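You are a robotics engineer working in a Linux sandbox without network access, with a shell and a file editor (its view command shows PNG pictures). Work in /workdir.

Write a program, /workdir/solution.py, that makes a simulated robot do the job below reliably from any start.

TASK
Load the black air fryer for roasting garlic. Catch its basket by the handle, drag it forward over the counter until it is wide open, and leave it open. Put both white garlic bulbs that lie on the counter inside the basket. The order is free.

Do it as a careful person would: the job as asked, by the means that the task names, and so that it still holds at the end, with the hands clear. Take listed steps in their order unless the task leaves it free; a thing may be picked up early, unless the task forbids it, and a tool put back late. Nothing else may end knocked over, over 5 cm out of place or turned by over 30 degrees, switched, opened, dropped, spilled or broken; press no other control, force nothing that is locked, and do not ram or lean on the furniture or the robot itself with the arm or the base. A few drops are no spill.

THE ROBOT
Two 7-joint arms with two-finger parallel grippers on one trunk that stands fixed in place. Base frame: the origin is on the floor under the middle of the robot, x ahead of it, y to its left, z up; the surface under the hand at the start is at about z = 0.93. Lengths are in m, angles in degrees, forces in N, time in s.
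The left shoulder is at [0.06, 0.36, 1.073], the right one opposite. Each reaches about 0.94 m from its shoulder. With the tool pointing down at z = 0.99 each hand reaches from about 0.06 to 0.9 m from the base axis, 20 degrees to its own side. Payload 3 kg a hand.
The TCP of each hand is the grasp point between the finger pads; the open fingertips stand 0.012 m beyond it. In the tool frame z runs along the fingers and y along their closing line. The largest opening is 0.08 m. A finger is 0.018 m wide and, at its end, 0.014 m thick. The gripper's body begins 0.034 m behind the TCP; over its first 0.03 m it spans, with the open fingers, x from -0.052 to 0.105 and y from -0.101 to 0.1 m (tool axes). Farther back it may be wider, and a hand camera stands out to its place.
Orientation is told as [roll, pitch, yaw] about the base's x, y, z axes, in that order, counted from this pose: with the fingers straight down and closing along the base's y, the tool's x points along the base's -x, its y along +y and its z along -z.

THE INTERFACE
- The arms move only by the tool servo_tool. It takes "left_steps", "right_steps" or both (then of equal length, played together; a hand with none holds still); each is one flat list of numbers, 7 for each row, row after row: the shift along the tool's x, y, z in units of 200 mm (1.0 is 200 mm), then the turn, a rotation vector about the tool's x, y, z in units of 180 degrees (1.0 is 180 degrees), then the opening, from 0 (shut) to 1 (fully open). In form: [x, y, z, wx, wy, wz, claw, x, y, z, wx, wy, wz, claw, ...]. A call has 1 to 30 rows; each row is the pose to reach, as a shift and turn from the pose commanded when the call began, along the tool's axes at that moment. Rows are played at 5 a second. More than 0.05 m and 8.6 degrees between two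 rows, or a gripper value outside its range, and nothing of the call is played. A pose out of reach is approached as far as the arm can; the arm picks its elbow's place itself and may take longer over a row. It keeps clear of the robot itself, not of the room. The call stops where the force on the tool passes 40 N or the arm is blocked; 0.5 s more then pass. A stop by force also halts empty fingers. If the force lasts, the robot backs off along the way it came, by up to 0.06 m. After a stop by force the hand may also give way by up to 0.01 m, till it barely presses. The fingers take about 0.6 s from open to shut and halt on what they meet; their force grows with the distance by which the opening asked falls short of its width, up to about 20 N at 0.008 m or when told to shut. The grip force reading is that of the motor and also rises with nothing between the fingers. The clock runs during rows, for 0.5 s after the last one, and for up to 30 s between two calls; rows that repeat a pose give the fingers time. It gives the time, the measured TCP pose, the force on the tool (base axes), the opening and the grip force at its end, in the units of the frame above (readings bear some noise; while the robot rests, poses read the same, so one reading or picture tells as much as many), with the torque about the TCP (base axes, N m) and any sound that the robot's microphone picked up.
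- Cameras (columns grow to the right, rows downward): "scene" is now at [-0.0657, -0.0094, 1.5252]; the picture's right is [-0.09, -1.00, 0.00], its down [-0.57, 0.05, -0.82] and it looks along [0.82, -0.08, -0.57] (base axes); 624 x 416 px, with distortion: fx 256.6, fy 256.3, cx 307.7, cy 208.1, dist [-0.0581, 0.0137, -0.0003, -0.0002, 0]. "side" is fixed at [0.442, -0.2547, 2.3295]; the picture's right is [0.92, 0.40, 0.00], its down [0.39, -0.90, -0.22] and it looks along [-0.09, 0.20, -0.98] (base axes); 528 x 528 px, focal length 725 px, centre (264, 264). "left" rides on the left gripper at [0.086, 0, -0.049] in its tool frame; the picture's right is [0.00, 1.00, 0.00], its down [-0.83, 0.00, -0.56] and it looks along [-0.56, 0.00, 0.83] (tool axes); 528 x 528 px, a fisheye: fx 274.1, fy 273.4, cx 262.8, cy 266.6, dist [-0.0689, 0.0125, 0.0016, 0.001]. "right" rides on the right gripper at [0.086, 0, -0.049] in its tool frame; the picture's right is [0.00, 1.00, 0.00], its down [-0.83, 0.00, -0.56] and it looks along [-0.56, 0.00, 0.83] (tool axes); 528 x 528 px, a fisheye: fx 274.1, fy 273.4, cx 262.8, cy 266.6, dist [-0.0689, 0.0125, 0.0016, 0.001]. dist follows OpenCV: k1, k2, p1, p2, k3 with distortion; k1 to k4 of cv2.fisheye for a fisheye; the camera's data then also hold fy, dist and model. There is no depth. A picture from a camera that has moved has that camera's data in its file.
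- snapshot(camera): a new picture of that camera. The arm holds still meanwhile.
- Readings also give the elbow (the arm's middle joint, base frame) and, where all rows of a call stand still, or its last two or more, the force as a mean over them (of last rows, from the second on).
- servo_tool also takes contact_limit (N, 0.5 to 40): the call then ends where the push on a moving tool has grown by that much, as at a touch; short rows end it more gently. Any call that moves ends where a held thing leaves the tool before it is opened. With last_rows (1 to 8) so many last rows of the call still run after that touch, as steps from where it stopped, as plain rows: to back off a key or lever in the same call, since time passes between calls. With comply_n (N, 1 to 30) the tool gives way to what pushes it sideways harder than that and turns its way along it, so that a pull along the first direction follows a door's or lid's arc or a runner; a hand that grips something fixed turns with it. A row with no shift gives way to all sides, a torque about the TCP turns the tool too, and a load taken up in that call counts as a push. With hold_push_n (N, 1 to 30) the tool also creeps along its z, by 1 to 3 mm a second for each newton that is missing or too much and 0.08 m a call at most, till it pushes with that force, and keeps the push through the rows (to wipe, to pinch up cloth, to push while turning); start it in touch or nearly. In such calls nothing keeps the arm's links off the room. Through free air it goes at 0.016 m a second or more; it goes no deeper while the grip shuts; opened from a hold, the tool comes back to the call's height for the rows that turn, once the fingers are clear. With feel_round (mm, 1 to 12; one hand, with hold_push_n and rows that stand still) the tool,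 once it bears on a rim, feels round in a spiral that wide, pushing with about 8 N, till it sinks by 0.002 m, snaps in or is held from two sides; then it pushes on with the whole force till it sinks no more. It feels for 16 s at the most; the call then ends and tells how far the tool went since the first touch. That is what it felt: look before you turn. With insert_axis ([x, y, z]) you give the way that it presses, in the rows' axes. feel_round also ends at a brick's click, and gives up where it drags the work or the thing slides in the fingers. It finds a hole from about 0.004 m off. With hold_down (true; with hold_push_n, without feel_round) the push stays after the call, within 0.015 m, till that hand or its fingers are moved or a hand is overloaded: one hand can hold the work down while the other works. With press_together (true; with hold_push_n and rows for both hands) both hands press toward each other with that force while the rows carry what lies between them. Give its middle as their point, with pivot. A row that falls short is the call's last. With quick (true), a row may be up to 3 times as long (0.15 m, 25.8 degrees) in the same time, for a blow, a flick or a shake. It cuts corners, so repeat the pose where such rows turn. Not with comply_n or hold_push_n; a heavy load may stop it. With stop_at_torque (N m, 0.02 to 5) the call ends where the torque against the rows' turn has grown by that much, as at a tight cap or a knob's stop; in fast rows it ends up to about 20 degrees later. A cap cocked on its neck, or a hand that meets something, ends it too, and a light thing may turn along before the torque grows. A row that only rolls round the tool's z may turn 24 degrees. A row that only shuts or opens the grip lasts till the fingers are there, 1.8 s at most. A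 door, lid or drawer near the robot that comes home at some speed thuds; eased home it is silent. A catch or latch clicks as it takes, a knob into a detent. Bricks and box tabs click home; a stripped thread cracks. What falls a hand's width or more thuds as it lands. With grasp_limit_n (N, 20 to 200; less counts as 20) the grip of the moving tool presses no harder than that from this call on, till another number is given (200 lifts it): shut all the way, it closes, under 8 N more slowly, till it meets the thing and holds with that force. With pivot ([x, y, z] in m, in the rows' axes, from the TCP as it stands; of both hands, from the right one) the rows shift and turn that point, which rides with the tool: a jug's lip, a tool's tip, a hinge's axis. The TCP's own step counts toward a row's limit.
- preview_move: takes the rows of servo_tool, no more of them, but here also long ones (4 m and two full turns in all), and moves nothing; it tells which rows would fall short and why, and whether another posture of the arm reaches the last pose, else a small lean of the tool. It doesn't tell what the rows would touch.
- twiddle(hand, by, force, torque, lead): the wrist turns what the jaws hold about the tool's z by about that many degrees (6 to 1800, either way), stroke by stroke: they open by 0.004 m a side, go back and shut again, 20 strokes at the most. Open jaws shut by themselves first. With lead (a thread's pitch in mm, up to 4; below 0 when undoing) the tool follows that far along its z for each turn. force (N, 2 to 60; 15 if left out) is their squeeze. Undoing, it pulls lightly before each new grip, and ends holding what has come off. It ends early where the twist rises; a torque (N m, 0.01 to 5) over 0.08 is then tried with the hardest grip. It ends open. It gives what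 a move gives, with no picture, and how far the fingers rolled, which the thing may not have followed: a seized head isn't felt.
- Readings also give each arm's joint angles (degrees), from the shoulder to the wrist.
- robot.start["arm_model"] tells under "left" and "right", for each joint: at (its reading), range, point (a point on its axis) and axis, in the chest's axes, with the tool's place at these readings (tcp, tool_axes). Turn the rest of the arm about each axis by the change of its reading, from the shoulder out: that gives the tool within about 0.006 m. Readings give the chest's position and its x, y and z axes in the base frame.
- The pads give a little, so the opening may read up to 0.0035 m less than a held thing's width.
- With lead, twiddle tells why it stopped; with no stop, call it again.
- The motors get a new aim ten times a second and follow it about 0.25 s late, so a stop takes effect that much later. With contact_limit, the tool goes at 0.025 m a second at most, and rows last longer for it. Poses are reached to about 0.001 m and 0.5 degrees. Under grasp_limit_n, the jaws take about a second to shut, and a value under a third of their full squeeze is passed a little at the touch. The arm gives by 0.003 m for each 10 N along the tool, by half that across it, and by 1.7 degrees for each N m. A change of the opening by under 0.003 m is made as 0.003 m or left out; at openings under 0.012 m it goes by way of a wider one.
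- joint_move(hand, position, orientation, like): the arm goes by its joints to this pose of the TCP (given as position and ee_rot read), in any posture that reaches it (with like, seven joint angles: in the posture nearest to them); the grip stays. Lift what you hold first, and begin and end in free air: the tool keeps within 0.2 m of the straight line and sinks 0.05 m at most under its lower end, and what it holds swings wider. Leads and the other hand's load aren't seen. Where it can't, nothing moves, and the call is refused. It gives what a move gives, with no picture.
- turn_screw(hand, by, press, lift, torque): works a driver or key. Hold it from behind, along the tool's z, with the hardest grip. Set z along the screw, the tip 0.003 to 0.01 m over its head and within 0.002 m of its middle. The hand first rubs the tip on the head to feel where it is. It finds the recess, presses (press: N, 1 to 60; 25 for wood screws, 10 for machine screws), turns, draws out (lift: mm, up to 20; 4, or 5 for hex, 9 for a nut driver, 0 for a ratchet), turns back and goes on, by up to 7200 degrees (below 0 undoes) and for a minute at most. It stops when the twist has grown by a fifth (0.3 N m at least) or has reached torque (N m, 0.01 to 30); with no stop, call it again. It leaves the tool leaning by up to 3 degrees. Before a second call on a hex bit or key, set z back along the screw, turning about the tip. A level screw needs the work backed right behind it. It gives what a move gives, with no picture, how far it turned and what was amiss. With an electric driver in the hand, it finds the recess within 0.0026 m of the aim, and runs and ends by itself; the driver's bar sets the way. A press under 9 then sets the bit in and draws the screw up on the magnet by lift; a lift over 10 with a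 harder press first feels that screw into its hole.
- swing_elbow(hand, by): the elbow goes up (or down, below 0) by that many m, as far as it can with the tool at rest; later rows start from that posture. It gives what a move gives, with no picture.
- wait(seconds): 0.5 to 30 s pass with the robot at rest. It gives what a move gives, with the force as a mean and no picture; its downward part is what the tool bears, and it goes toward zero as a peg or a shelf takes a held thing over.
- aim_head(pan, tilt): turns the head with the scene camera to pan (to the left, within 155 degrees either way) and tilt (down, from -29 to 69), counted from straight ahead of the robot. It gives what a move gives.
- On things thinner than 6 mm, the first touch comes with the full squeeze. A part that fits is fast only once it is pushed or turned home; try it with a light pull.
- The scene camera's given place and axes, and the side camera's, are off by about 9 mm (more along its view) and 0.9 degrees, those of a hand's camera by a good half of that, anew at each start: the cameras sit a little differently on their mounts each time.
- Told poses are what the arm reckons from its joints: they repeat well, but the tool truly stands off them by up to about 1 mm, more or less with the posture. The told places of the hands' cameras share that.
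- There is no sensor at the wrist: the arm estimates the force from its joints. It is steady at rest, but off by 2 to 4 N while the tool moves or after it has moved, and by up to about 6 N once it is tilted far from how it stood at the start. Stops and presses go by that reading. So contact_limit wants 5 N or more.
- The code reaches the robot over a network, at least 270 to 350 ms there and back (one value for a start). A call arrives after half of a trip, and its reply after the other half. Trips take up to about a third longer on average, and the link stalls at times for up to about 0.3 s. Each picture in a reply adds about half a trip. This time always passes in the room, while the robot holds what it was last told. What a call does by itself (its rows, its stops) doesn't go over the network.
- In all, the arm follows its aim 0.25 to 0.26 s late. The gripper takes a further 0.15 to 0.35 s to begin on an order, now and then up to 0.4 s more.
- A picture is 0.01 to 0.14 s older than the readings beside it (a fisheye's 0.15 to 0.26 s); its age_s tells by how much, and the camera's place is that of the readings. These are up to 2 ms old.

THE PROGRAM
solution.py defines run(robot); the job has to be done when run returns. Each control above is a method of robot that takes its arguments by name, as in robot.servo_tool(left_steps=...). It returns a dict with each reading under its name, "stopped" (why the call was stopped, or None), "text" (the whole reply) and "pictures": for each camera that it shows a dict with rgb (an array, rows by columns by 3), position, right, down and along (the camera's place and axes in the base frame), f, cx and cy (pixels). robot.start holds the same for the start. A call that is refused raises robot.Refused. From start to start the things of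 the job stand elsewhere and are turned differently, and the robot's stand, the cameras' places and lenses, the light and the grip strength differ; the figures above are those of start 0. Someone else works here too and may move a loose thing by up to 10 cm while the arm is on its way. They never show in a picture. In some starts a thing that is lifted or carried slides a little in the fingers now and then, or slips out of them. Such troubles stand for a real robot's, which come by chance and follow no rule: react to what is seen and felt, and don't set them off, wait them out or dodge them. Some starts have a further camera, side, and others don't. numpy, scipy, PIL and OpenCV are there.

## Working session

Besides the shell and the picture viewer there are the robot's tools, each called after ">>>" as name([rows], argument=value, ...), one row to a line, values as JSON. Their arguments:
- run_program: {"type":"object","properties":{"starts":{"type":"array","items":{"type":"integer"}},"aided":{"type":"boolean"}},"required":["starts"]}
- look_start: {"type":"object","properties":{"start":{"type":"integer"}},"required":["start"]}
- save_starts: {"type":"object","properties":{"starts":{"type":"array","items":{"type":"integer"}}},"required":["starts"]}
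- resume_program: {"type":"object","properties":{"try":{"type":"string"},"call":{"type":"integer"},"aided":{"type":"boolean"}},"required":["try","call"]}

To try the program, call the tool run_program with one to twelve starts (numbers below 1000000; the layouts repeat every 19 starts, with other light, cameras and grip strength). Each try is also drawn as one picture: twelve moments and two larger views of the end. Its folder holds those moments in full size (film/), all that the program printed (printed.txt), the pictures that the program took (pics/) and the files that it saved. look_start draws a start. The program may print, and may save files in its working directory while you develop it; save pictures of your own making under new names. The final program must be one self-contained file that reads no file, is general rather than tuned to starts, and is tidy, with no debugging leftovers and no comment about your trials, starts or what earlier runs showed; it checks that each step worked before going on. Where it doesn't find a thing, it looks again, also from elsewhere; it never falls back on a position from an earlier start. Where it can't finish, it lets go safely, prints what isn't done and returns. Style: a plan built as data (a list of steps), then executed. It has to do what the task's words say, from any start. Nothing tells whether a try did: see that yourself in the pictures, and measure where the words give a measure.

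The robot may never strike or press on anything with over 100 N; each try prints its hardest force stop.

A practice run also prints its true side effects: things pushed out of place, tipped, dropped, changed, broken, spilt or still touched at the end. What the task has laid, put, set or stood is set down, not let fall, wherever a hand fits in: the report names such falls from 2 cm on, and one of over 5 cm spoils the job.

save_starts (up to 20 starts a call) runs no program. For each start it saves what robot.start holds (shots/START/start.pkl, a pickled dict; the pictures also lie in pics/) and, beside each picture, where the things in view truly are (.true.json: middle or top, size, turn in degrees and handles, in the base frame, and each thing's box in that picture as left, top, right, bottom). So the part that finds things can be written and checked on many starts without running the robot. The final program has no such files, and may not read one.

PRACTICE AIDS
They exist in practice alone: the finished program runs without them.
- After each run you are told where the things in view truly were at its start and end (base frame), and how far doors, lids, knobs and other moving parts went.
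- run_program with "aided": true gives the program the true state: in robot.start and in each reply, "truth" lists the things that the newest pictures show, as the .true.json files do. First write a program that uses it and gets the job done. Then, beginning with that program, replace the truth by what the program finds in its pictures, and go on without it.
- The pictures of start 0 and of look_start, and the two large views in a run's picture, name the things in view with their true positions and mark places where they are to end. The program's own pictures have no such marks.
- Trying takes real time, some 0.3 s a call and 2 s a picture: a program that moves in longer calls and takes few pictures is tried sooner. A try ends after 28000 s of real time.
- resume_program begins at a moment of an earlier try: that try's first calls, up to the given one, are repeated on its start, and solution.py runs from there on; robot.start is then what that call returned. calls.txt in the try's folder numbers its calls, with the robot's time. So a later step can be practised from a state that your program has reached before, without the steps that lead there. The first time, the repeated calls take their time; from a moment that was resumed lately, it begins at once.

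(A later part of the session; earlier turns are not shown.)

```bash
cd /workdir && ls && cat src.py
```

```text
build.sh
lib0.py
map.png
model.py
mv.sh
off.py
opt1.py
opt2.py
pics
rep.sh
runs
shots
solution.py
src.py
start0
t_cal.py
t_fry.py
t_plan.py
t_v.py
tools.py
v
vis.py
"""Load the air fryer: draw its basket wide open and set both garlic bulbs down inside it."""
from collections import Counter, namedtuple

import cv2
import numpy as np
from scipy import ndimage
from scipy.optimize import least_squares, minimize
from scipy.spatial.transform import Rotation

COUNTER_Z = 0.93
SIDES = {"left": 1, "right": -1}


class Setback(Exception):
    """A step did not work out; the scene has to be looked at afresh."""


def lattice(xs, ys, z):
    x, y = np.meshgrid(xs, ys, indexing="ij")
    return np.stack([x, y, np.full_like(x, z, dtype=float)], -1)


def apart(a, b):
    """Distance of two places in plan."""
    return np.hypot(a[0] - b[0], a[1] - b[1])


# ---------------------------------------------------------------- poses and arms

Pose = namedtuple("Pose", "position axes")
FULL_GAP = 0.08


def pose_at(position, pitch=0.0, yaw=0.0, roll=0.0):
    turn = Rotation.from_euler("xyz", [roll, pitch, yaw], degrees=True).as_matrix()
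    return Pose(np.array(position, float), turn @ np.diag([-1.0, 1.0, -1.0]))


def shifted(pose, shift):
    return Pose(pose.position + shift, pose.axes)


def trace(start, waypoints, step):
    """Evenly spaced poses from start through the waypoints."""
    poses = []
    for goal in waypoints:
        shift, turn = goal.position - start.position, Rotation.from_matrix(start.axes.T @ goal.axes).as_rotvec()
        count = int(max(np.linalg.norm(shift), 0.25 * np.linalg.norm(turn)) / step) + 1
        poses += [Pose(start.position + part * shift, start.axes @ Rotation.from_rotvec(part * turn).as_matrix())
                  for part in np.arange(1, count + 1) / count]
        start = goal
    return poses


class Arms:
    """Moves of the two hands, given as poses in the base frame."""

    def __init__(self, robot):
        self.robot, self.reading, self.stopped = robot, robot.start, None
        self.claw = {hand: 1.0 for hand in SIDES}

    def pose(self, hand):
        roll, pitch, yaw = self.reading[f"{hand}_ee_rot"]
        return pose_at(self.reading[f"{hand}_position"], pitch, yaw, roll)

    def gap(self, hand):
        return self.reading[f"{hand}_finger_gap"]

    def holds(self, hand):
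        return self.claw[hand] == 0 and self.gap(hand) > 0.02

    def rows(self, hand, poses):
        position, axes = self.pose(hand)
        return [float(value) for pose in poses for value in (
            *(pose.position - position) @ axes / 0.2,
            *Rotation.from_matrix(axes.T @ pose.axes).as_rotvec() / np.pi, self.claw[hand])]

    def reaches(self, hand, waypoints):
        reply = self.robot.preview_move(**{f"{hand}_steps": self.rows(hand, waypoints)})
        #DBG if "fall short" in reply["text"]: dbg("   preview", hand, np.round(waypoints[-1].position, 3), reply["text"][:230].replace("\n", " "))
        return "fall short" not in reply["text"]

    def play(self, paths, step, **options):
        """Takes each hand through its waypoints, a step for each row. False if the move was stopped."""
        paths = {hand: trace(self.pose(hand), waypoints, step) for hand, waypoints in paths.items()}
        count = max(map(len, paths.values()))
        for rows in np.array_split(np.arange(count), -(-count // 30)):
            steps = {f"{hand}_steps": self.rows(hand, [poses[min(row, len(poses) - 1)] for row in rows])
                     for hand, poses in paths.items()}
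            self.reading = self.robot.servo_tool(**steps, **options)
            #DBG for hand in paths: log(self, hand, options)
            self.stopped = self.reading["stopped"]
            if self.stopped:
                self.reading = self.robot.wait(seconds=1)  # fingers that lost their load take a moment to shut
                return False
        return True

    def move(self, paths, step=0.025, **options):
        """A move that has to arrive."""
        if not self.play(paths, step, **options):
            raise Setback(self.stopped.split(";")[0])
        if any(np.linalg.norm(self.pose(hand).position - path[-1].position) > 0.012 for hand, path in paths.items()):
            raise Setback("a hand fell short")

    def creep(self, hand, waypoints):
        """A slow move near things, which has to arrive without bumping."""
        self.move({hand: waypoints}, 0.004, contact_limit=10)

    def touch(self, hand, waypoints, force=6):
        """A gentle move that ends at a touch. True if there was one."""
        return not self.play({hand: waypoints}, 0.002, contact_limit=force)

    def grip(self, hand, gap):
        self.claw[hand] = gap / FULL_GAP
        self.reading = self.robot.servo_tool(**{f"{hand}_steps": [0, 0, 0, 0, 0, 0, self.claw[hand]] * 4})
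        #DBG log(self, hand, "grip")
        return self.gap(hand)


# ---------------------------------------------------------------- cameras

def mounted(position, axes, mount):
    """A camera's place and axes after a small shift and turn on its mount."""
    return position + axes @ mount[:3], axes @ Rotation.from_rotvec(mount[3:]).as_matrix()


class View:
    """One picture, with the means to read it at points of the room."""

    def __init__(self, picture, mount=np.zeros(6)):
        self.picture = picture
        axes = np.column_stack([picture["right"], picture["down"], picture["along"]])
        self.position, self.axes = mounted(np.array(picture["position"], float), axes, mount)
        colour = np.log(cv2.GaussianBlur(picture["rgb"].astype(np.float32), (0, 0), 0.7) + 12)
        self.light, self.warmth = colour.mean(2), colour[..., 0] - colour[..., 2]

    def project(self, points):
        """Pixel columns and rows of the points, and which of them the camera can see."""
        pic = self.picture
        x, y, z = np.moveaxis((points - self.position) @ self.axes, -1, 0)
        k = pic["dist"]
        side = np.hypot(x, y) + 1e-9
        angle = np.arctan2(side, z)
        seen = angle < 1.0
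        if pic.get("model") == "fisheye":
            a2 = angle ** 2
            scale = angle * (1 + a2 * (k[0] + a2 * (k[1] + a2 * (k[2] + a2 * k[3])))) / side
            a, b = x * scale, y * scale
            seen &= (b < 0.24) | ((b < 0.68) & (np.abs(a) < 0.29))  # the open gripper hides the rest
        else:
            a, b = x / np.maximum(z, 1e-3), y / np.maximum(z, 1e-3)
            r2 = a * a + b * b
            scale = 1 + r2 * (k[0] + r2 * (k[1] + r2 * k[4]))
            a, b = (a * scale + 2 * k[2] * a * b + k[3] * (r2 + 2 * a * a),
                    b * scale + 2 * k[3] * a * b + k[2] * (r2 + 2 * b * b))
        u, v = pic["cx"] + pic["f"] * a, pic["cy"] + pic["fy"] * b
        rows, cols = self.light.shape
        return u, v, seen & (u > 1) & (v > 1) & (u < cols - 2) & (v < rows - 2)

    def read(self, points, layer=None):
        """Log brightness (or another layer of the picture) at the points; NaN where unseen."""
        u, v, seen = self.project(points)
        values = ndimage.map_coordinates(self.light if layer is None else layer, [v, u], order=1, mode="nearest")
        return np.where(seen, values, np.nan)


def counter_matches(first, second, grid):
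    """Pairs of counter points at which two views show the same patch of its grain."""
    half, reach = 14, 14
    maps = []
    for view in (first, second):
        top = view.read(grid)
        plain = np.nan_to_num(top).astype(np.float32)
        maps.append((plain - cv2.GaussianBlur(plain, (0, 0), 5), np.isfinite(top)))
    (a, seen_a), (b, seen_b) = maps
    steps = np.array([grid[1, 0] - grid[0, 0], grid[0, 1] - grid[0, 0]])
    pairs, edge = [], half + reach
    for i in range(edge, a.shape[0] - edge, 8):
        for j in range(edge, a.shape[1] - edge, 8):
            patch = np.s_[i - half:i + half + 1, j - half:j + half + 1]
            around = np.s_[i - edge:i + edge + 1, j - edge:j + edge + 1]
            if not (seen_a[patch].all() and seen_b[around].all()) or np.abs(a[patch]).max() > 0.3:
                continue
            fit = cv2.matchTemplate(b[around], a[patch], cv2.TM_CCOEFF_NORMED)
            m, n = np.unravel_index(fit.argmax(), fit.shape)
            if fit[m, n] < 0.6 or not (0 < m < 2 * reach and 0 < n < 2 * reach):
                continue
            shift = [at - reach + (lo - hi) / (2 * (lo + hi - 2 * fit[m, n]) - 1e-9)
                     for at, lo, hi in ((m, fit[m - 1, n], fit[m + 1, n]), (n, fit[m, n - 1], fit[m, n + 1]))]
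            pairs.append((grid[i, j], grid[i, j] + shift @ steps))
    return np.array(pairs).reshape(-1, 2, 3)


def fit_mount(views, grid, trusted=()):
    """How a camera sits on its mount, such that its views of the flat counter agree with each
    other and with the trusted views."""
    links = [(a, b, counter_matches(a, b, grid)) for i, a in enumerate(views) for b in [*views[:i], *trusted]]

    def on_counter(view, points, mount):
        if view in trusted:
            return points[:, :2]
        position, axes = mounted(view.position, view.axes, mount)
        rays = (points - view.position) @ view.axes @ axes.T
        return position[:2] + rays[:, :2] * (COUNTER_Z - position[2]) / rays[:, 2:]

    def misfit(mount):
        return np.concatenate([on_counter(a, p[:, 0], mount) - on_counter(b, p[:, 1], mount) for a, b, p in links])

    prior = np.array([0.12] * 3 + [0.06] * 3)
    mount = np.zeros(6)
    for tolerance in (0.005, 0.0007):
        mount = least_squares(lambda m: np.r_[misfit(m).ravel(), m * prior], mount, loss="cauchy",
                              f_scale=tolerance, x_scale=0.004).x
    #DBG dbg("  mount", [len(l[2]) for l in links], (np.linalg.norm(misfit(mount), axis=1) < 0.0015).sum(), np.round(mount * 1000, 1))
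    if (np.linalg.norm(misfit(mount), axis=1) < 0.0015).sum() < 40:
        raise Setback("too little of the counter matches between the views")
    return mount


# ---------------------------------------------------------------- the fryer
# Its frame has the origin on the floor under the shut handle, and x pointing into the fryer.

TRAVEL, HANDLE_Z, HANDLE_WIDTH, BASKET_FLOOR = 0.195, 1.036, 0.036, 0.962
PANEL_X, PANEL_HALF, PANEL_CORNER, PANEL_FOOT, PANEL_TOP = 0.065, 0.13, 0.025, 0.951, 1.098
DIAL_X, DIAL_Y, DIAL_Z, DIAL_R = 0.049, 0.045, 1.16, 0.015

# The hand only just fits between the open basket's panel and the dials: (x, z, pitch) of the TCP.
DOORSTEP = (-0.11, 1.16, -20)
PEEP = (-0.025, 1.16, 0)
WAY_IN = [(-0.015, 1.16, -20), (0.005, 1.125, -22), (0.019, 1.10, -25), (0.031, 1.085, -28), (0.0355, 1.07, -32),
          (0.036, 1.055, -33), (0.035, 1.04, -31), (0.0345, 1.025, -26)]
FAR_LANDING = [(0.033, 1.01, -20), (0.042, 1.0, -16), (0.042, 0.98, -15)]
NEAR_LANDING = [(0.027, 1.012, -15), (0.021, 1.0, -7), (0.018, 0.98, -4)]
# Finger gaps and strokes that shove a bulb on from the far landing, to leave room at the near one.
SHOVES = [(0.075, [(0.03, 0.988, -14), (0.019, 0.987, -5), (0.0135, 0.985, 0)]),
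          (0.038, [(0.019, 0.987, -5), (0.03, 0.988, -14), (0.044, 0.988, -15), (0.029, 0.988, -14)]),
          (0.014, [(0.044, 0.988, -15), (0.033, 0.995, -16), (0.033, 1.01, -20)])]


class Fryer:
    """Where the fryer stands."""

    def __init__(self, x, y, yaw):
        self.origin, self.yaw = np.array([x, y, 0.0]), yaw
        self.axes = Rotation.from_euler("z", yaw, degrees=True).as_matrix()

    def to_base(self, points):
        return np.asarray(points) @ self.axes.T + self.origin

    def to_local(self, points):
        return (np.asarray(points) - self.origin) @ self.axes

    def pose(self, x, z, pitch, y=0.0):
        return pose_at(self.to_base([x, y, z]), pitch, self.yaw)

    def distance(self, points, slide):
        """How far the points are from the fryer with its basket drawn out by slide."""
        boxes = [([DIAL_X, -PANEL_HALF, 0], [0.4, PANEL_HALF, 1.27]),
                 ([PANEL_X - slide, -PANEL_HALF, 0], [0.1, PANEL_HALF, PANEL_TOP]),
                 ([-0.02 - slide, -HANDLE_WIDTH / 2, 0.985], [0.1, HANDLE_WIDTH / 2, 1.08])]
        local = self.to_local(points)
        return np.min([np.linalg.norm(local - np.clip(local, low, high), axis=-1) for low, high in boxes], 0)


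def fryer_outline(eye, slide):
    """Points on the fryer's edges as seen from eye, with the way to their lighter side, by part."""
    parts = {}
    for name, side in SIDES.items():
        corner = np.array([PANEL_X + PANEL_CORNER - slide, side * (PANEL_HALF - PANEL_CORNER)])
        ray = corner - eye[:2]
        turn = np.arctan2(ray[1], ray[0]) + side * (np.pi / 2 + np.arcsin(PANEL_CORNER / np.hypot(*ray)))
        out = np.array([np.cos(turn), np.sin(turn), 0])
        parts[f"{name} edge"] = np.array([[*corner, z] for z in np.linspace(0.97, 1.08, 16)]) + PANEL_CORNER * out, out
        turns = np.linspace(0, 2 * np.pi, 16, endpoint=False)
        ring = np.column_stack([0 * turns, np.cos(turns), np.sin(turns)])
        parts[f"{name} dial"] = [DIAL_X, side * DIAL_Y, DIAL_Z] + DIAL_R * ring, -ring
    across = np.r_[np.linspace(-0.1, -0.04, 8), np.linspace(0.04, 0.1, 8)]
    parts["foot"] = np.array([[PANEL_X - slide, y, PANEL_FOOT] for y in across]), np.array([0, 0, -1.0])
    return parts


def fryer_contrast(view, fryer, width, slide=0.0, shifts=np.zeros((1, 3))):
    """For each part and each shift of the fryer, how much lighter its edges are on their lighter side."""
    scores = {}
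    for name, (points, lighter) in fryer_outline(fryer.to_local(view.position), slide).items():
        light, dark = (view.read(fryer.to_base(points + sign * width * lighter) + shifts[:, None]) for sign in (1, -1))
        scores[name] = np.tanh(np.nan_to_num(light - dark) / 0.8).mean(-1)
    return scores


def find_fryer(view):
    """The shut fryer's rough place in a wide view: a dark front with two light dials above it."""
    places = lattice(np.arange(0.35, 0.8, 0.005), np.arange(-0.4, 0.4, 0.005), 0.0).reshape(-1, 3)
    middle = Fryer(*places.mean(0))
    parts = np.array(list(fryer_contrast(view, middle, 0.008, shifts=places - middle.origin).values()))
    score = parts.mean(0) + parts.min(0)
    #DBG dbg("  rough", places[score.argmax()], score.max().round(2), score[np.linalg.norm(places - places[score.argmax()], axis=1) > 0.04].max().round(2))
    if score.max() < 0.45:
        raise Setback("the fryer is not in view")
    return Fryer(*places[score.argmax()][:2], 0.0)


def refine_fryer(views, rough):
    """The shut fryer's exact place and turn, from near views."""
    def misfit(p, width):
        scores = [fryer_contrast(view, Fryer(p[0] / 1000, p[1] / 1000, p[2]), width) for view in views]
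        return -np.mean([score[part] for score in scores for part in score if part != "foot"])

    def settle(p):
        for width in (0.006, 0.003, 0.0015):
            simplex = np.vstack([p, p + np.diag([1000, 1000, 200]) * width])
            p = minimize(misfit, p, (width,), "Nelder-Mead", options=dict(initial_simplex=simplex, xatol=0.05)).x
< truncated lines 336-605 >
... middle) > 0.15 or not view.project(bulb)[2]])
        return seen

    def look_inside(self, hand):
        """Counts the bulbs in the open basket; the hand has to be over it."""
        self.arms.grip(hand, FULL_GAP)
        self.arms.move({hand: [self.fryer.pose(*PEEP)]})
        bulbs = find_bulbs(self.look(hand), self.fryer.to_base([0.01, 0, 0]), (0.13, 0.13), BASKET_FLOOR)
        self.inside = [bulb for bulb in self.fryer.to_local(np.reshape(bulbs, (-1, 3))) if np.abs(bulb[:2]).max() < 0.1]
        #DBG dbg("  inside", np.round(self.inside, 4).tolist())
        self.arms.move({hand: [self.fryer.pose(*DOORSTEP)]})

    def survey(self, attempt):
        """Sees how far the basket is out and where the bulbs are; looks from elsewhere for missing ones."""
        self.park(*SIDES)
        view = self.look("scene")
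        seen_slide = measure_slide(view, self.fryer)
        if abs(seen_slide - self.slide) > SLIDE_TOLERANCE:
            self.slide = seen_slide
        bulbs = find_bulbs(view, self.fryer.to_base([-0.1, 0, 0]), (0.2, 0.68))
        if self.map is None or self.slide < SLIDE_TOLERANCE:
            self.map = CounterMap(view, self.fryer, bulbs)
        self.loose = [bulb for bulb in self.on_counter(bulbs)
                      if all(apart(bulb, place) > BULB_R for place in self.dismissed)][:2]
        if self.is_open() and len(self.loose) + len(self.inside) != 2:
            self.travel("left", self.fryer.pose(*DOORSTEP))
            self.look_inside("left")
            self.park("left")
        for y in (0.24, -0.24, 0.48, -0.48):
            if len(self.loose) + len(self.inside) < 2:
                hand = "left" if y > 0 else "right"
                self.travel(hand, self.fryer.pose(-0.15, HIGH, 0, y))
                self.look_about(hand)
                self.park(hand)
        self.surveyed = True
        #DBG dbg("  loose", np.round(self.fryer.to_local(np.reshape(self.loose, (-1, 3)))[:, :2], 3).tolist())

    # -- choosing grasps

    def grasps(self, place, slide, hands=SIDES, pitches=(-25, -15, 0, 15, 25), target=None):
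        """The ways to grasp a bulb at this place, the roomiest and easiest first."""
        found = []
        for hand in hands:
            side = SIDES[hand]
            if side * place[1] < -0.12:
                continue
            for pitch in pitches:
                for yaw in side * np.arange(-90, 50, 15):
                    pose = pose_at([*place[:2], GRASP_Z], pitch, yaw)
                    poses = [pose, backed(pose, STAND_OFF / 2), backed(pose, STAND_OFF)]
                    room = self.clearance(hand, poses, slide, place if target is None else target).min(0)
                    reach = [np.linalg.norm(backed(p, WRIST_BACK).position - shoulder(hand)) for p in poses]
                    if room[0] > 0.006 and room[1] > 0 and min(reach) > 0.27 and max(reach) < 0.72:
                        cost = (np.sum((np.maximum(COMFORT - room, 0) / [0.008, 0.015, 0.01]) ** 2)
                                + (max(0.30 - min(reach), 0) / 0.02) ** 2 + (yaw / 70) ** 2
                                + ((pitch + 12) / 30) ** 2 + (side * place[1] < 0))
                        found.append(Grasp(cost, hand, pitch, pose))
        return sorted(found, key=lambda grasp: grasp.cost)

    def grasp_cost(self, bulb, slide):
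        return min((grasp.cost for grasp in self.grasps(bulb, slide)), default=UNREACHABLE)

    def is_open(self):
        return self.slide > TRAVEL - 0.004

    def in_the_way(self, bulb):
        """Whether the basket would run into this bulb, or leave the hand too little room to take it."""
        hindrance = self.grasp_cost(bulb, TRAVEL) - self.grasp_cost(bulb, 0.0)
        if self.is_open():
            return hindrance > 4
        return hindrance > 1.5 or self.fryer.distance(bulb, TRAVEL) < 0.09

    def free_spot(self, grasp):
        """A pose that sets the held bulb down on bare counter, where it is easily taken with the basket open."""
        ys = np.arange(0.25, 0.5, 0.03)
        spots = self.fryer.to_base(lattice([-0.15, -0.12, -0.09], np.r_[ys, -ys], GRASP_Z)).reshape(-1, 3)
        choices = []
        for spot in spots:
            if (self.map.distance("edge", spot) > 0.11 and self.map.distance("low", spot) > 0.06
                    and all(apart(spot, bulb) > 0.11 for bulb in self.loose)):
                for way in self.grasps(spot, TRAVEL, [grasp.hand], [grasp.pitch])[:1]:
                    choices.append((way.cost + 4 * apart(spot, grasp.pose.position), way.pose))
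        for _, pose in sorted(choices, key=lambda choice: choice[0])[:6]:
            if self.arms.reaches(grasp.hand, [shifted(pose, LIFT), pose]):
                return pose
        raise Setback("there is no free spot for the bulb")

    # -- handling

    def approach(self, bulb):
        """Brings an open hand just over the bulb, following it if it has moved. Gives the grasp."""
        for _ in range(4):
            grasp = next((grasp for grasp in self.grasps(bulb, self.slide)[:12] if self.arms.reaches(
                grasp.hand, [shifted(grasp.pose, 2.5 * LIFT), backed(grasp.pose, STAND_OFF), grasp.pose])), None)
            if grasp is None:
                raise Setback("no grasp reaches the bulb")
            #DBG dbg("  grasp", grasp.hand, round(grasp.cost, 1), grasp.pitch, np.round(self.fryer.to_local(bulb)[:2], 3), self.clearance(grasp.hand, [grasp.pose], self.slide, bulb).round(3))
            self.park(*SIDES.keys() - {grasp.hand})
            self.travel(grasp.hand, backed(grasp.pose, STAND_OFF))
            seen = min(self.look_about(grasp.hand), key=lambda seen: apart(seen, bulb), default=None)
            if seen is None:
                self.dismissed.append(bulb)
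                raise Setback("the bulb is no longer there")
            if apart(seen, bulb) < 0.012:
                return grasp._replace(pose=Pose(np.r_[seen[:2], GRASP_Z], grasp.pose.axes))
            bulb = seen
        raise Setback("the bulb does not stay put")

    def way_up(self, hand, pose):
        """The lift from a grasp, which leads away from the counter's edge as far as there is room."""
        start, depth = shifted(pose, LIFT / 5), self.fryer.to_local(pose.position)[0]
        least = np.minimum(COMFORT, self.clearance(hand, [start], self.slide)[0])
        for inward in np.arange(-0.12 - depth, 0.01, -0.02):
            goal = shifted(pose, inward * self.fryer.axes[:, 0] + LIFT)
            way = [shifted(goal, -LIFT / 2), goal]
            if (self.clearance(hand, trace(start, way, 0.01), self.slide) >= least).all():
                return [start, *way]
        return [shifted(pose, LIFT)]

    def take(self, grasp):
        """Closes the hand on the bulb under it and lifts it."""
        hand, pose = grasp.hand, grasp.pose
        self.arms.creep(hand, [backed(pose, STAND_OFF - 0.015), pose])
        self.taken[hand] = pose
        self.loose = [bulb for bulb in self.loose if apart(bulb, pose.position) > BULB_R]
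        if not 0.03 < self.arms.grip(hand, 0) < 0.066:
            self.arms.grip(hand, FULL_GAP)
            raise Setback("the fingers missed the bulb")
        self.arms.move({hand: self.way_up(hand, pose)}, 0.012)
        self.check_hold(hand)

    def check_hold(self, hand):
        if not self.arms.holds(hand):
            raise Setback("the bulb slipped out of the fingers")

    def set_on_counter(self, hand, pose):
        """Lowers the held bulb until it touches the counter, and lets go."""
        self.travel(hand, shifted(pose, LIFT))
        self.arms.creep(hand, [shifted(pose, [0, 0, 0.025])])
        self.arms.touch(hand, [shifted(pose, [0, 0, -0.004])])
        self.arms.grip(hand, FULL_GAP)
        self.arms.creep(hand, [backed(pose, STAND_OFF)])

    def set_in_basket(self, hand):
        """Takes the held bulb down into the basket and lets go of it on the floor.
        Where the hand catches on the way, it backs out and tries a little to one side."""
        far_is_free = all(apart(bulb, [FAR_LANDING[-1][0], 0]) > 2 * BULB_R + 0.005 for bulb in self.inside)
        landing = FAR_LANDING if far_is_free else NEAR_LANDING
        for dx, dy in ((0, 0), (0, 0.004), (0, -0.004), (-0.004, 0), (0.004, 0)):
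            def poses(path):
                return [self.fryer.pose(x + dx, z, pitch, dy) for x, z, pitch in path]

            way = poses(WAY_IN + landing)
            try:
                self.arms.move({hand: way[:1]}, 0.015)
                if self.arms.play({hand: way[1:len(WAY_IN)]}, 0.004, contact_limit=10):
                    self.arms.touch(hand, way[len(WAY_IN):])
                    self.check_hold(hand)
                    self.arms.grip(hand, 0.075)
                    if not self.inside:
                        for gap, stroke in SHOVES:
                            self.arms.grip(hand, gap)
                            self.arms.creep(hand, poses(stroke))
                    return
                self.check_hold(hand)
            finally:
                height = self.arms.pose(hand).position[2]
                way_out = [pose for pose in way[:0:-1] if pose.position[2] > height + 0.003] + way[:1]
                self.arms.move({hand: way_out}, 0.006)
                self.arms.move({hand: [self.fryer.pose(*DOORSTEP)]})
        raise Setback("the hand does not get into the basket")

    def slide_basket(self, goal):
        """Catches the basket by its handle and moves it along its runners to an end stop."""
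        hand = "right" if self.fryer.origin[1] > -0.02 else "left"
        handle = self.fryer.pose(-self.slide, HANDLE_Z, -35)
        outward = -self.fryer.axes[:, 0]
        clear_of_handle = 0.03 * outward + [0, 0, 0.045]
        self.travel(hand, shifted(handle, 2 * clear_of_handle))
        self.look_about(hand)
        if goal > self.slide and any(self.fryer.distance(bulb, goal) < BULB_R + 0.005 for bulb in self.loose):
            raise Setback("a bulb lies in the basket's way")
        self.arms.creep(hand, [shifted(handle, clear_of_handle), handle])
        at_stop = False
        try:
            if abs(self.arms.grip(hand, 0) - HANDLE_WIDTH) > 0.008:
                raise Setback("the fingers missed the handle")
            end, way = shifted(handle, (goal - self.slide) * outward), np.sign(goal - self.slide) * outward
            if abs(goal - self.slide) > SLIDE_TOLERANCE:
                self.arms.play({hand: [shifted(end, -0.015 * way)]}, 0.01, comply_n=8)
            if not self.arms.holds(hand):
                raise Setback("the handle slipped out of the fingers")
            here = self.arms.pose(hand)
            beyond = shifted(here, ((end.position - here.position) @ way + 0.015) * way)
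            at_stop = self.arms.touch(hand, [beyond], 10) and self.arms.holds(hand)
        finally:
            self.arms.grip(hand, FULL_GAP)
            here = self.arms.pose(hand)
            slide = np.clip(self.slide + (here.position - handle.position) @ outward, 0, TRAVEL)
            self.slide = goal if at_stop and abs(slide - goal) < SLIDE_TOLERANCE else slide
            #DBG dbg("  pulled", round((here.position - handle.position) @ outward, 4), at_stop, "y", here.position[1])
            self.arms.move({hand: [shifted(here, clear_of_handle), shifted(here, clear_of_handle + LIFT)]}, 0.015)

    def clear_way(self, attempt):
        """Sets aside a bulb that is in the basket's way, after shutting the basket if it hinders that."""
        bulb = min(filter(self.in_the_way, self.loose), key=lambda bulb: self.grasp_cost(bulb, self.slide))
        if self.grasp_cost(bulb, self.slide) - self.grasp_cost(bulb, 0.0) > 4:
            return self.slide_basket(0.0)
        grasp = self.approach(bulb)
        if self.in_the_way(grasp.pose.position):
            self.take(grasp)
            self.set_on_counter(grasp.hand, self.free_spot(grasp))

    def open_basket(self, attempt):
        self.slide_basket(TRAVEL)

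    def load_bulb(self, attempt):
        if not self.loose:
            raise Setback("no bulb is to be seen on the counter")
        grasp = self.approach(min(self.loose, key=lambda bulb: self.grasp_cost(bulb, self.slide)))
        self.take(grasp)
        self.travel(grasp.hand, self.fryer.pose(*DOORSTEP))
        self.check_hold(grasp.hand)
        self.set_in_basket(grasp.hand)
        self.look_inside(grasp.hand)

    def let_go(self, attempt):
        """Empties the hands: a bulb that is still held goes back to where it was taken."""
        for hand in SIDES:
            if self.arms.holds(hand):
                self.set_on_counter(hand, self.taken[hand])
            elif self.arms.claw[hand] < 1:
                self.arms.grip(hand, FULL_GAP)


Step = namedtuple("Step", "goal reached act tries")
PLAN = [
    Step("the cameras are calibrated", lambda job: job.mounts, Job.calibrate, 3),
    Step("the fryer is found", lambda job: job.fryer, Job.locate_fryer, 3),
    Step("the hands are empty", lambda job: min(job.arms.claw.values()) == 1, Job.let_go, 25),
    Step("the scene is surveyed", lambda job: job.surveyed, Job.survey, 50),
    Step("no bulb is in the basket's way", lambda job: not any(map(job.in_the_way, job.loose)), Job.clear_way, 12),
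    Step("the basket is wide open", Job.is_open, Job.open_basket, 6),
    Step("one bulb is in the basket", lambda job: len(job.inside) >= 1, Job.load_bulb, 8),
    Step("both bulbs are in the basket", lambda job: len(job.inside) >= 2, Job.load_bulb, 8),
    Step("the hands are clear", lambda job: all(map(job.parked, SIDES)), lambda job, _: job.park(*SIDES), 3),
]


def run(robot):
    """Works on the first step of the plan whose goal doesn't hold, until all of them hold."""
    job, attempts = Job(robot), Counter()
    while step := next((step for step in PLAN if not step.reached(job)), None):
        if attempts[step.goal] == step.tries:
            print("Not done:", "; ".join(step.goal for step in PLAN if not step.reached(job)))
            return
        #DBG if step.act not in (Job.survey, Job.let_go): dbg("STEP", step.goal, job.arms.reading["time_s"])
        job.surveyed = False
        try:
            step.act(job, attempts[step.goal])
        except (Setback, robot.Refused) as setback:
            print(f"Setback: {setback}")
            #DBG dbg("SETBACK", str(setback)[:70], job.arms.reading["time_s"])
        attempts[step.goal] += 1
    print("Done: the basket is open, with both bulbs inside.")
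#DBG 
#DBG 
#DBG def log(arms, hand, options):
#DBG     r = arms.reading
#DBG     with open("moves.txt", "a") as f:
#DBG         print(r["time_s"], hand, r[hand + "_position"], r[hand + "_ee_rot"], "F", r[hand + "_force"], "gap", r[hand + "_finger_gap"], "q", r[hand + "_joint angles"], options or "", r["stopped"] or "", file=f)
#DBG 
#DBG 
#DBG def dbg(*a):
#DBG     with open("log.txt", "a") as f, np.printoptions(suppress=True, legacy="1.25"):
#DBG         print(*a, file=f)
```

```bash
cd /workdir && cat runs/011_start36/log.txt; cat runs/011_start36/printed.txt; ls runs/011_start36/pics; grep -n -i "stop" runs/011_start44/moves.txt | head -20; cat off.py; cat tools.py; cat build.sh rep.sh mv.sh
```

```text
STEP the cameras are calibrated 0.0
  mount [242, 262, 222] 698 [-0.7 -2.5 -5.6 -1.2 -1.6  1.5]
  mount [254, 285, 314] 833 [ 3.  -0.9 -1.   3.7 -5.5  5.3]
  mount [2, 0, 4, 0] 2 [  0.4  65.  -23.8  88.8  -2.4 -11.7]
SETBACK too little of the counter matches between the views 20.3
STEP the cameras are calibrated 20.3
  mount [236, 246, 240] 684 [ 0.  -2.5 -6.3 -2.3 -1.7 -1. ]
  mount [227, 251, 314] 775 [ 3.3 -0.3 -0.9  4.6 -5.5  5.6]
  mount [2, 0, 13, 1] 7 [ 23.6  -6.   -6.9 -15.7  -2.  -13.4]
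SETBACK too little of the counter matches between the views 41.1
STEP the cameras are calibrated 41.1
  mount [217, 223, 255] 663 [-0.5 -2.7 -5.9 -2.  -3.6  1. ]
  mount [194, 214, 297] 678 [ 3.6  0.2 -0.5  7.2 -7.7  6.8]
  mount [1, 0, 16, 20] 4 [ 20.9   1.   -5.9  -6.5  -1.2 -13.6]
SETBACK too little of the counter matches between the views 61.1
Setback: too little of the counter matches between the views
Setback: too little of the counter matches between the views
Setback: too little of the counter matches between the views
Not done: the cameras are calibrated; the fryer is found; the scene is surveyed; the basket is wide open; one bulb is in the basket; both bulbs are in the basket; the hands are clear
000_left.json
000_left.png
000_right.json
000_right.png
000_scene.json
000_scene.png
000_side.json
000_side.png
005_scene.json
005_scene.png
007_left.json
007_left.png
008_right.json
008_right.png
011_left.json
011_left.png
012_right.json
012_right.png
014_left.json
014_left.png
015_right.json
015_right.png
021_scene.json
021_scene.png
023_left.json
023_left.png
024_right.json
024_right.png
027_left.json
027_left.png
028_right.json
028_right.png
030_left.json
030_left.png
031_right.json
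031_right.png
036_scene.json
036_scene.png
038_left.json
038_left.png
039_right.json
039_right.png
042_left.json
042_left.png
043_right.json
043_right.png
045_left.json
045_left.png
046_right.json
046_right.png
23:92.3 left [0.3919, 0.2997, 0.9536] [0.0, -14.7, -0.1] F [-1.3, -0.8, 0.2] gap 0.0515 q [-8.6, -34.9, 28.1, 173.6, 26.7, 26.1, -6.0] {'contact_limit': 6} stopped in row 15 (left hand): the force on the tool changed by as much as was asked; the commanded pose now lies on the row's line, as far along as the tool got
37:136.8 left [0.3905, 0.4191, 0.953] [-0.1, 0.2, 0.2] F [-1.5, -1.6, 0.8] gap 0.0491 q [-22.6, -27.4, 14.1, 164.9, 9.7, 42.4, -17.0] {'contact_limit': 6} stopped in row 15 (left hand): the force on the tool changed by as much as was asked; the commanded pose now lies on the row's line, as far along as the tool got
45:171.1 right [0.3484, 0.05, 1.0365] [1.0, -33.2, 0.9] F [1.1, 0.5, 0.4] gap 0.0363 q [22.1, -14.4, 37.2, 143.1, -34.6, 34.4, 85.1] {'contact_limit': 10} stopped in row 10 (right hand): the force on the tool passed its limit at 40 N (the readings are from after the stop); the commanded pose is now the measured one
61:227.2 left [0.585, 0.0495, 0.9847] [-0.1, -15.4, 0.2] F [-1.9, -1.8, -1.1] gap 0.0506 q [-80.7, -30.3, 109.5, 120.7, 32.4, 38.9, 11.2] {'contact_limit': 6} stopped in row 17 (left hand): the force on the tool changed by as much as was asked; the commanded pose now lies on the row's line, as far along as the tool got
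86:316.8 left [0.562, 0.0494, 0.9874] [0.2, -4.9, 0.2] F [-1.7, -1.7, -0.4] gap 0.0513 q [-88.1, -22.1, 117.1, 118.1, 22.4, 49.3, 17.3] {'contact_limit': 6} stopped in row 24 (left hand): the force on the tool changed by as much as was asked; the commanded pose now lies on the row's line, as far along as the tool got
from tools import *
import re,importlib,sys
from solution import *
np.set_printoptions(suppress=True,precision=3,legacy='1.25',linewidth=200)
def rundata(d):
    t=open(d+'/printed.txt').read()
    try: t+=open(d+'/log.txt').read()
    except: pass
    m=[np.array(x.split(),float)/1000 for x in re.findall(r'mount \[.*?\] \d+ \[(.*?)\]',t)][-3:]
    M=dict(zip(('left','right','scene'),m))
    fs=sorted(glob.glob(d+'/pics/*.png'))
    return [(f.split('/')[-1][:-4],View(pic(f),M.get(f[:-4].split('_')[-1],np.zeros(6)))) for f in fs if 'side' not in f]
import pickle,json,glob,numpy as np
def load(i):
    s=pickle.load(open(f'/workdir/shots/{i}/start.pkl','rb'))
    th={}
    for f in glob.glob(f'/workdir/shots/{i}/pics/*.true.json'):
        for t in json.load(open(f))['things']:
            th[(t['name'],tuple(t['centre']))]=t
    return s,list(th.values())
import cv2
def gam(im,g=0.5): return (255*(im/255.)**g).astype(np.uint8)
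def pic(path):
    p=json.load(open(path.replace('.png','.json')))
    p={k:(np.array(v) if isinstance(v,list) else v) for k,v in p.items()}
    p['rgb']=cv2.imread(path)[:,:,::-1].copy()
    return p
def grid(ims,n,out,size=None):
    if size: ims=[cv2.resize(i,size,interpolation=cv2.INTER_AREA) for i in ims]
    ims=list(ims)+[np.zeros_like(ims[0])]*((-len(ims))%n)
    cv2.imwrite(out,np.vstack([np.hstack(ims[i:i+n]) for i in range(0,len(ims),n)])[:,:,::-1])
def project(p,P):
    P=np.asarray(P,float); d=P-p['position']
    x,y,z=d@p['right'],d@p['down'],d@p['along']
    k=p.get('dist'); fy=p.get('fy',p['f'])
    if p.get('model')=='fisheye':
        r=np.hypot(x,y)+1e-12; t=np.arctan2(r,z); t2=t*t
        s=t*(1+t2*(k[0]+t2*(k[1]+t2*(k[2]+t2*k[3]))))/r
        a,b=x*s,y*s
    else:
        a,b=x/z,y/z
        if k is not None:
            r2=a*a+b*b; s=1+r2*(k[0]+r2*(k[1]+r2*k[4]))
            a,b=a*s+2*k[2]*a*b+k[3]*(r2+2*a*a), b*s+k[2]*(r2+2*b*b)+2*k[3]*a*b
    return np.stack([p['cx']+p['f']*a,p['cy']+fy*b],-1)
def plane(p,o,ex,ey,xs,ys):
    P=np.array(o,float)+np.array(xs)[None,:,None]*np.array(ex,float)+np.array(ys)[:,None,None]*np.array(ey,float)
    uv=project(p,P).astype(np.float32)
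    return cv2.remap(p['rgb'],uv[...,0],uv[...,1],cv2.INTER_CUBIC)
def ruled(im,xs,ys,step=0.02):
    im=im.copy(); o=im.copy()
    for v in np.arange(np.ceil(min(xs)/step),np.floor(max(xs)/step)+1)*step:
        c=int(np.argmin(abs(xs-v))); cv2.line(o,(c,0),(c,im.shape[0]),(0,255,0),1); 
    for v in np.arange(np.ceil(min(ys)/step),np.floor(max(ys)/step)+1)*step:
        c=int(np.argmin(abs(ys-v))); cv2.line(o,(0,c),(im.shape[1],c),(0,255,0),1)
    im=cv2.addWeighted(im,0.7,o,0.3,0)
    for v in np.arange(np.ceil(min(xs)/step),np.floor(max(xs)/step)+1)*step:
        c=int(np.argmin(abs(xs-v))); cv2.putText(im,'%d'%round(v*1000),(c-10,12),0,0.35,(255,255,0),1)
    for v in np.arange(np.ceil(min(ys)/step),np.floor(max(ys)/step)+1)*step:
        c=int(np.argmin(abs(ys-v))); cv2.putText(im,'%d'%round(v*1000),(0,c+4),0,0.35,(255,255,0),1)
    return im
#!/bin/sh
cd /workdir
if [ "$1" = final ]; then grep -v '#DBG' src.py > solution.py; else sed 's/#DBG //' src.py > solution.py; fi
python3 -c "import ast;ast.parse(open('/workdir/solution.py').read())"
#!/bin/sh
# short report of the newest try folders
cd /workdir
for d in $(ls -d runs/$1_*); do echo "== $d"; grep -v "weak\|patch\|mount\|alone\|fine [12]\|calibrated\|is found" $d/log.txt | sed 's/STEP/\nSTEP/; s/no bulb is in the basket.s way/clear/; s/the basket is wide open/open/; s/ bulbs* [isare]* in the basket//' | tr -s ' ' | tr '\n' '|' | sed 's/||/\n/g' | cut -c1-${2:-330}; echo; done
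#!/bin/sh
awk -v a=$2 -v b=$3 '$1>a && $1<b' /workdir/runs/$1/moves.txt | sed 's/ q \[[^]]*\]//; s/, / /g; s/.contact_limit.: /cl/; s/stopped in//; s/(.* hand)://' | cut -c1-135
```

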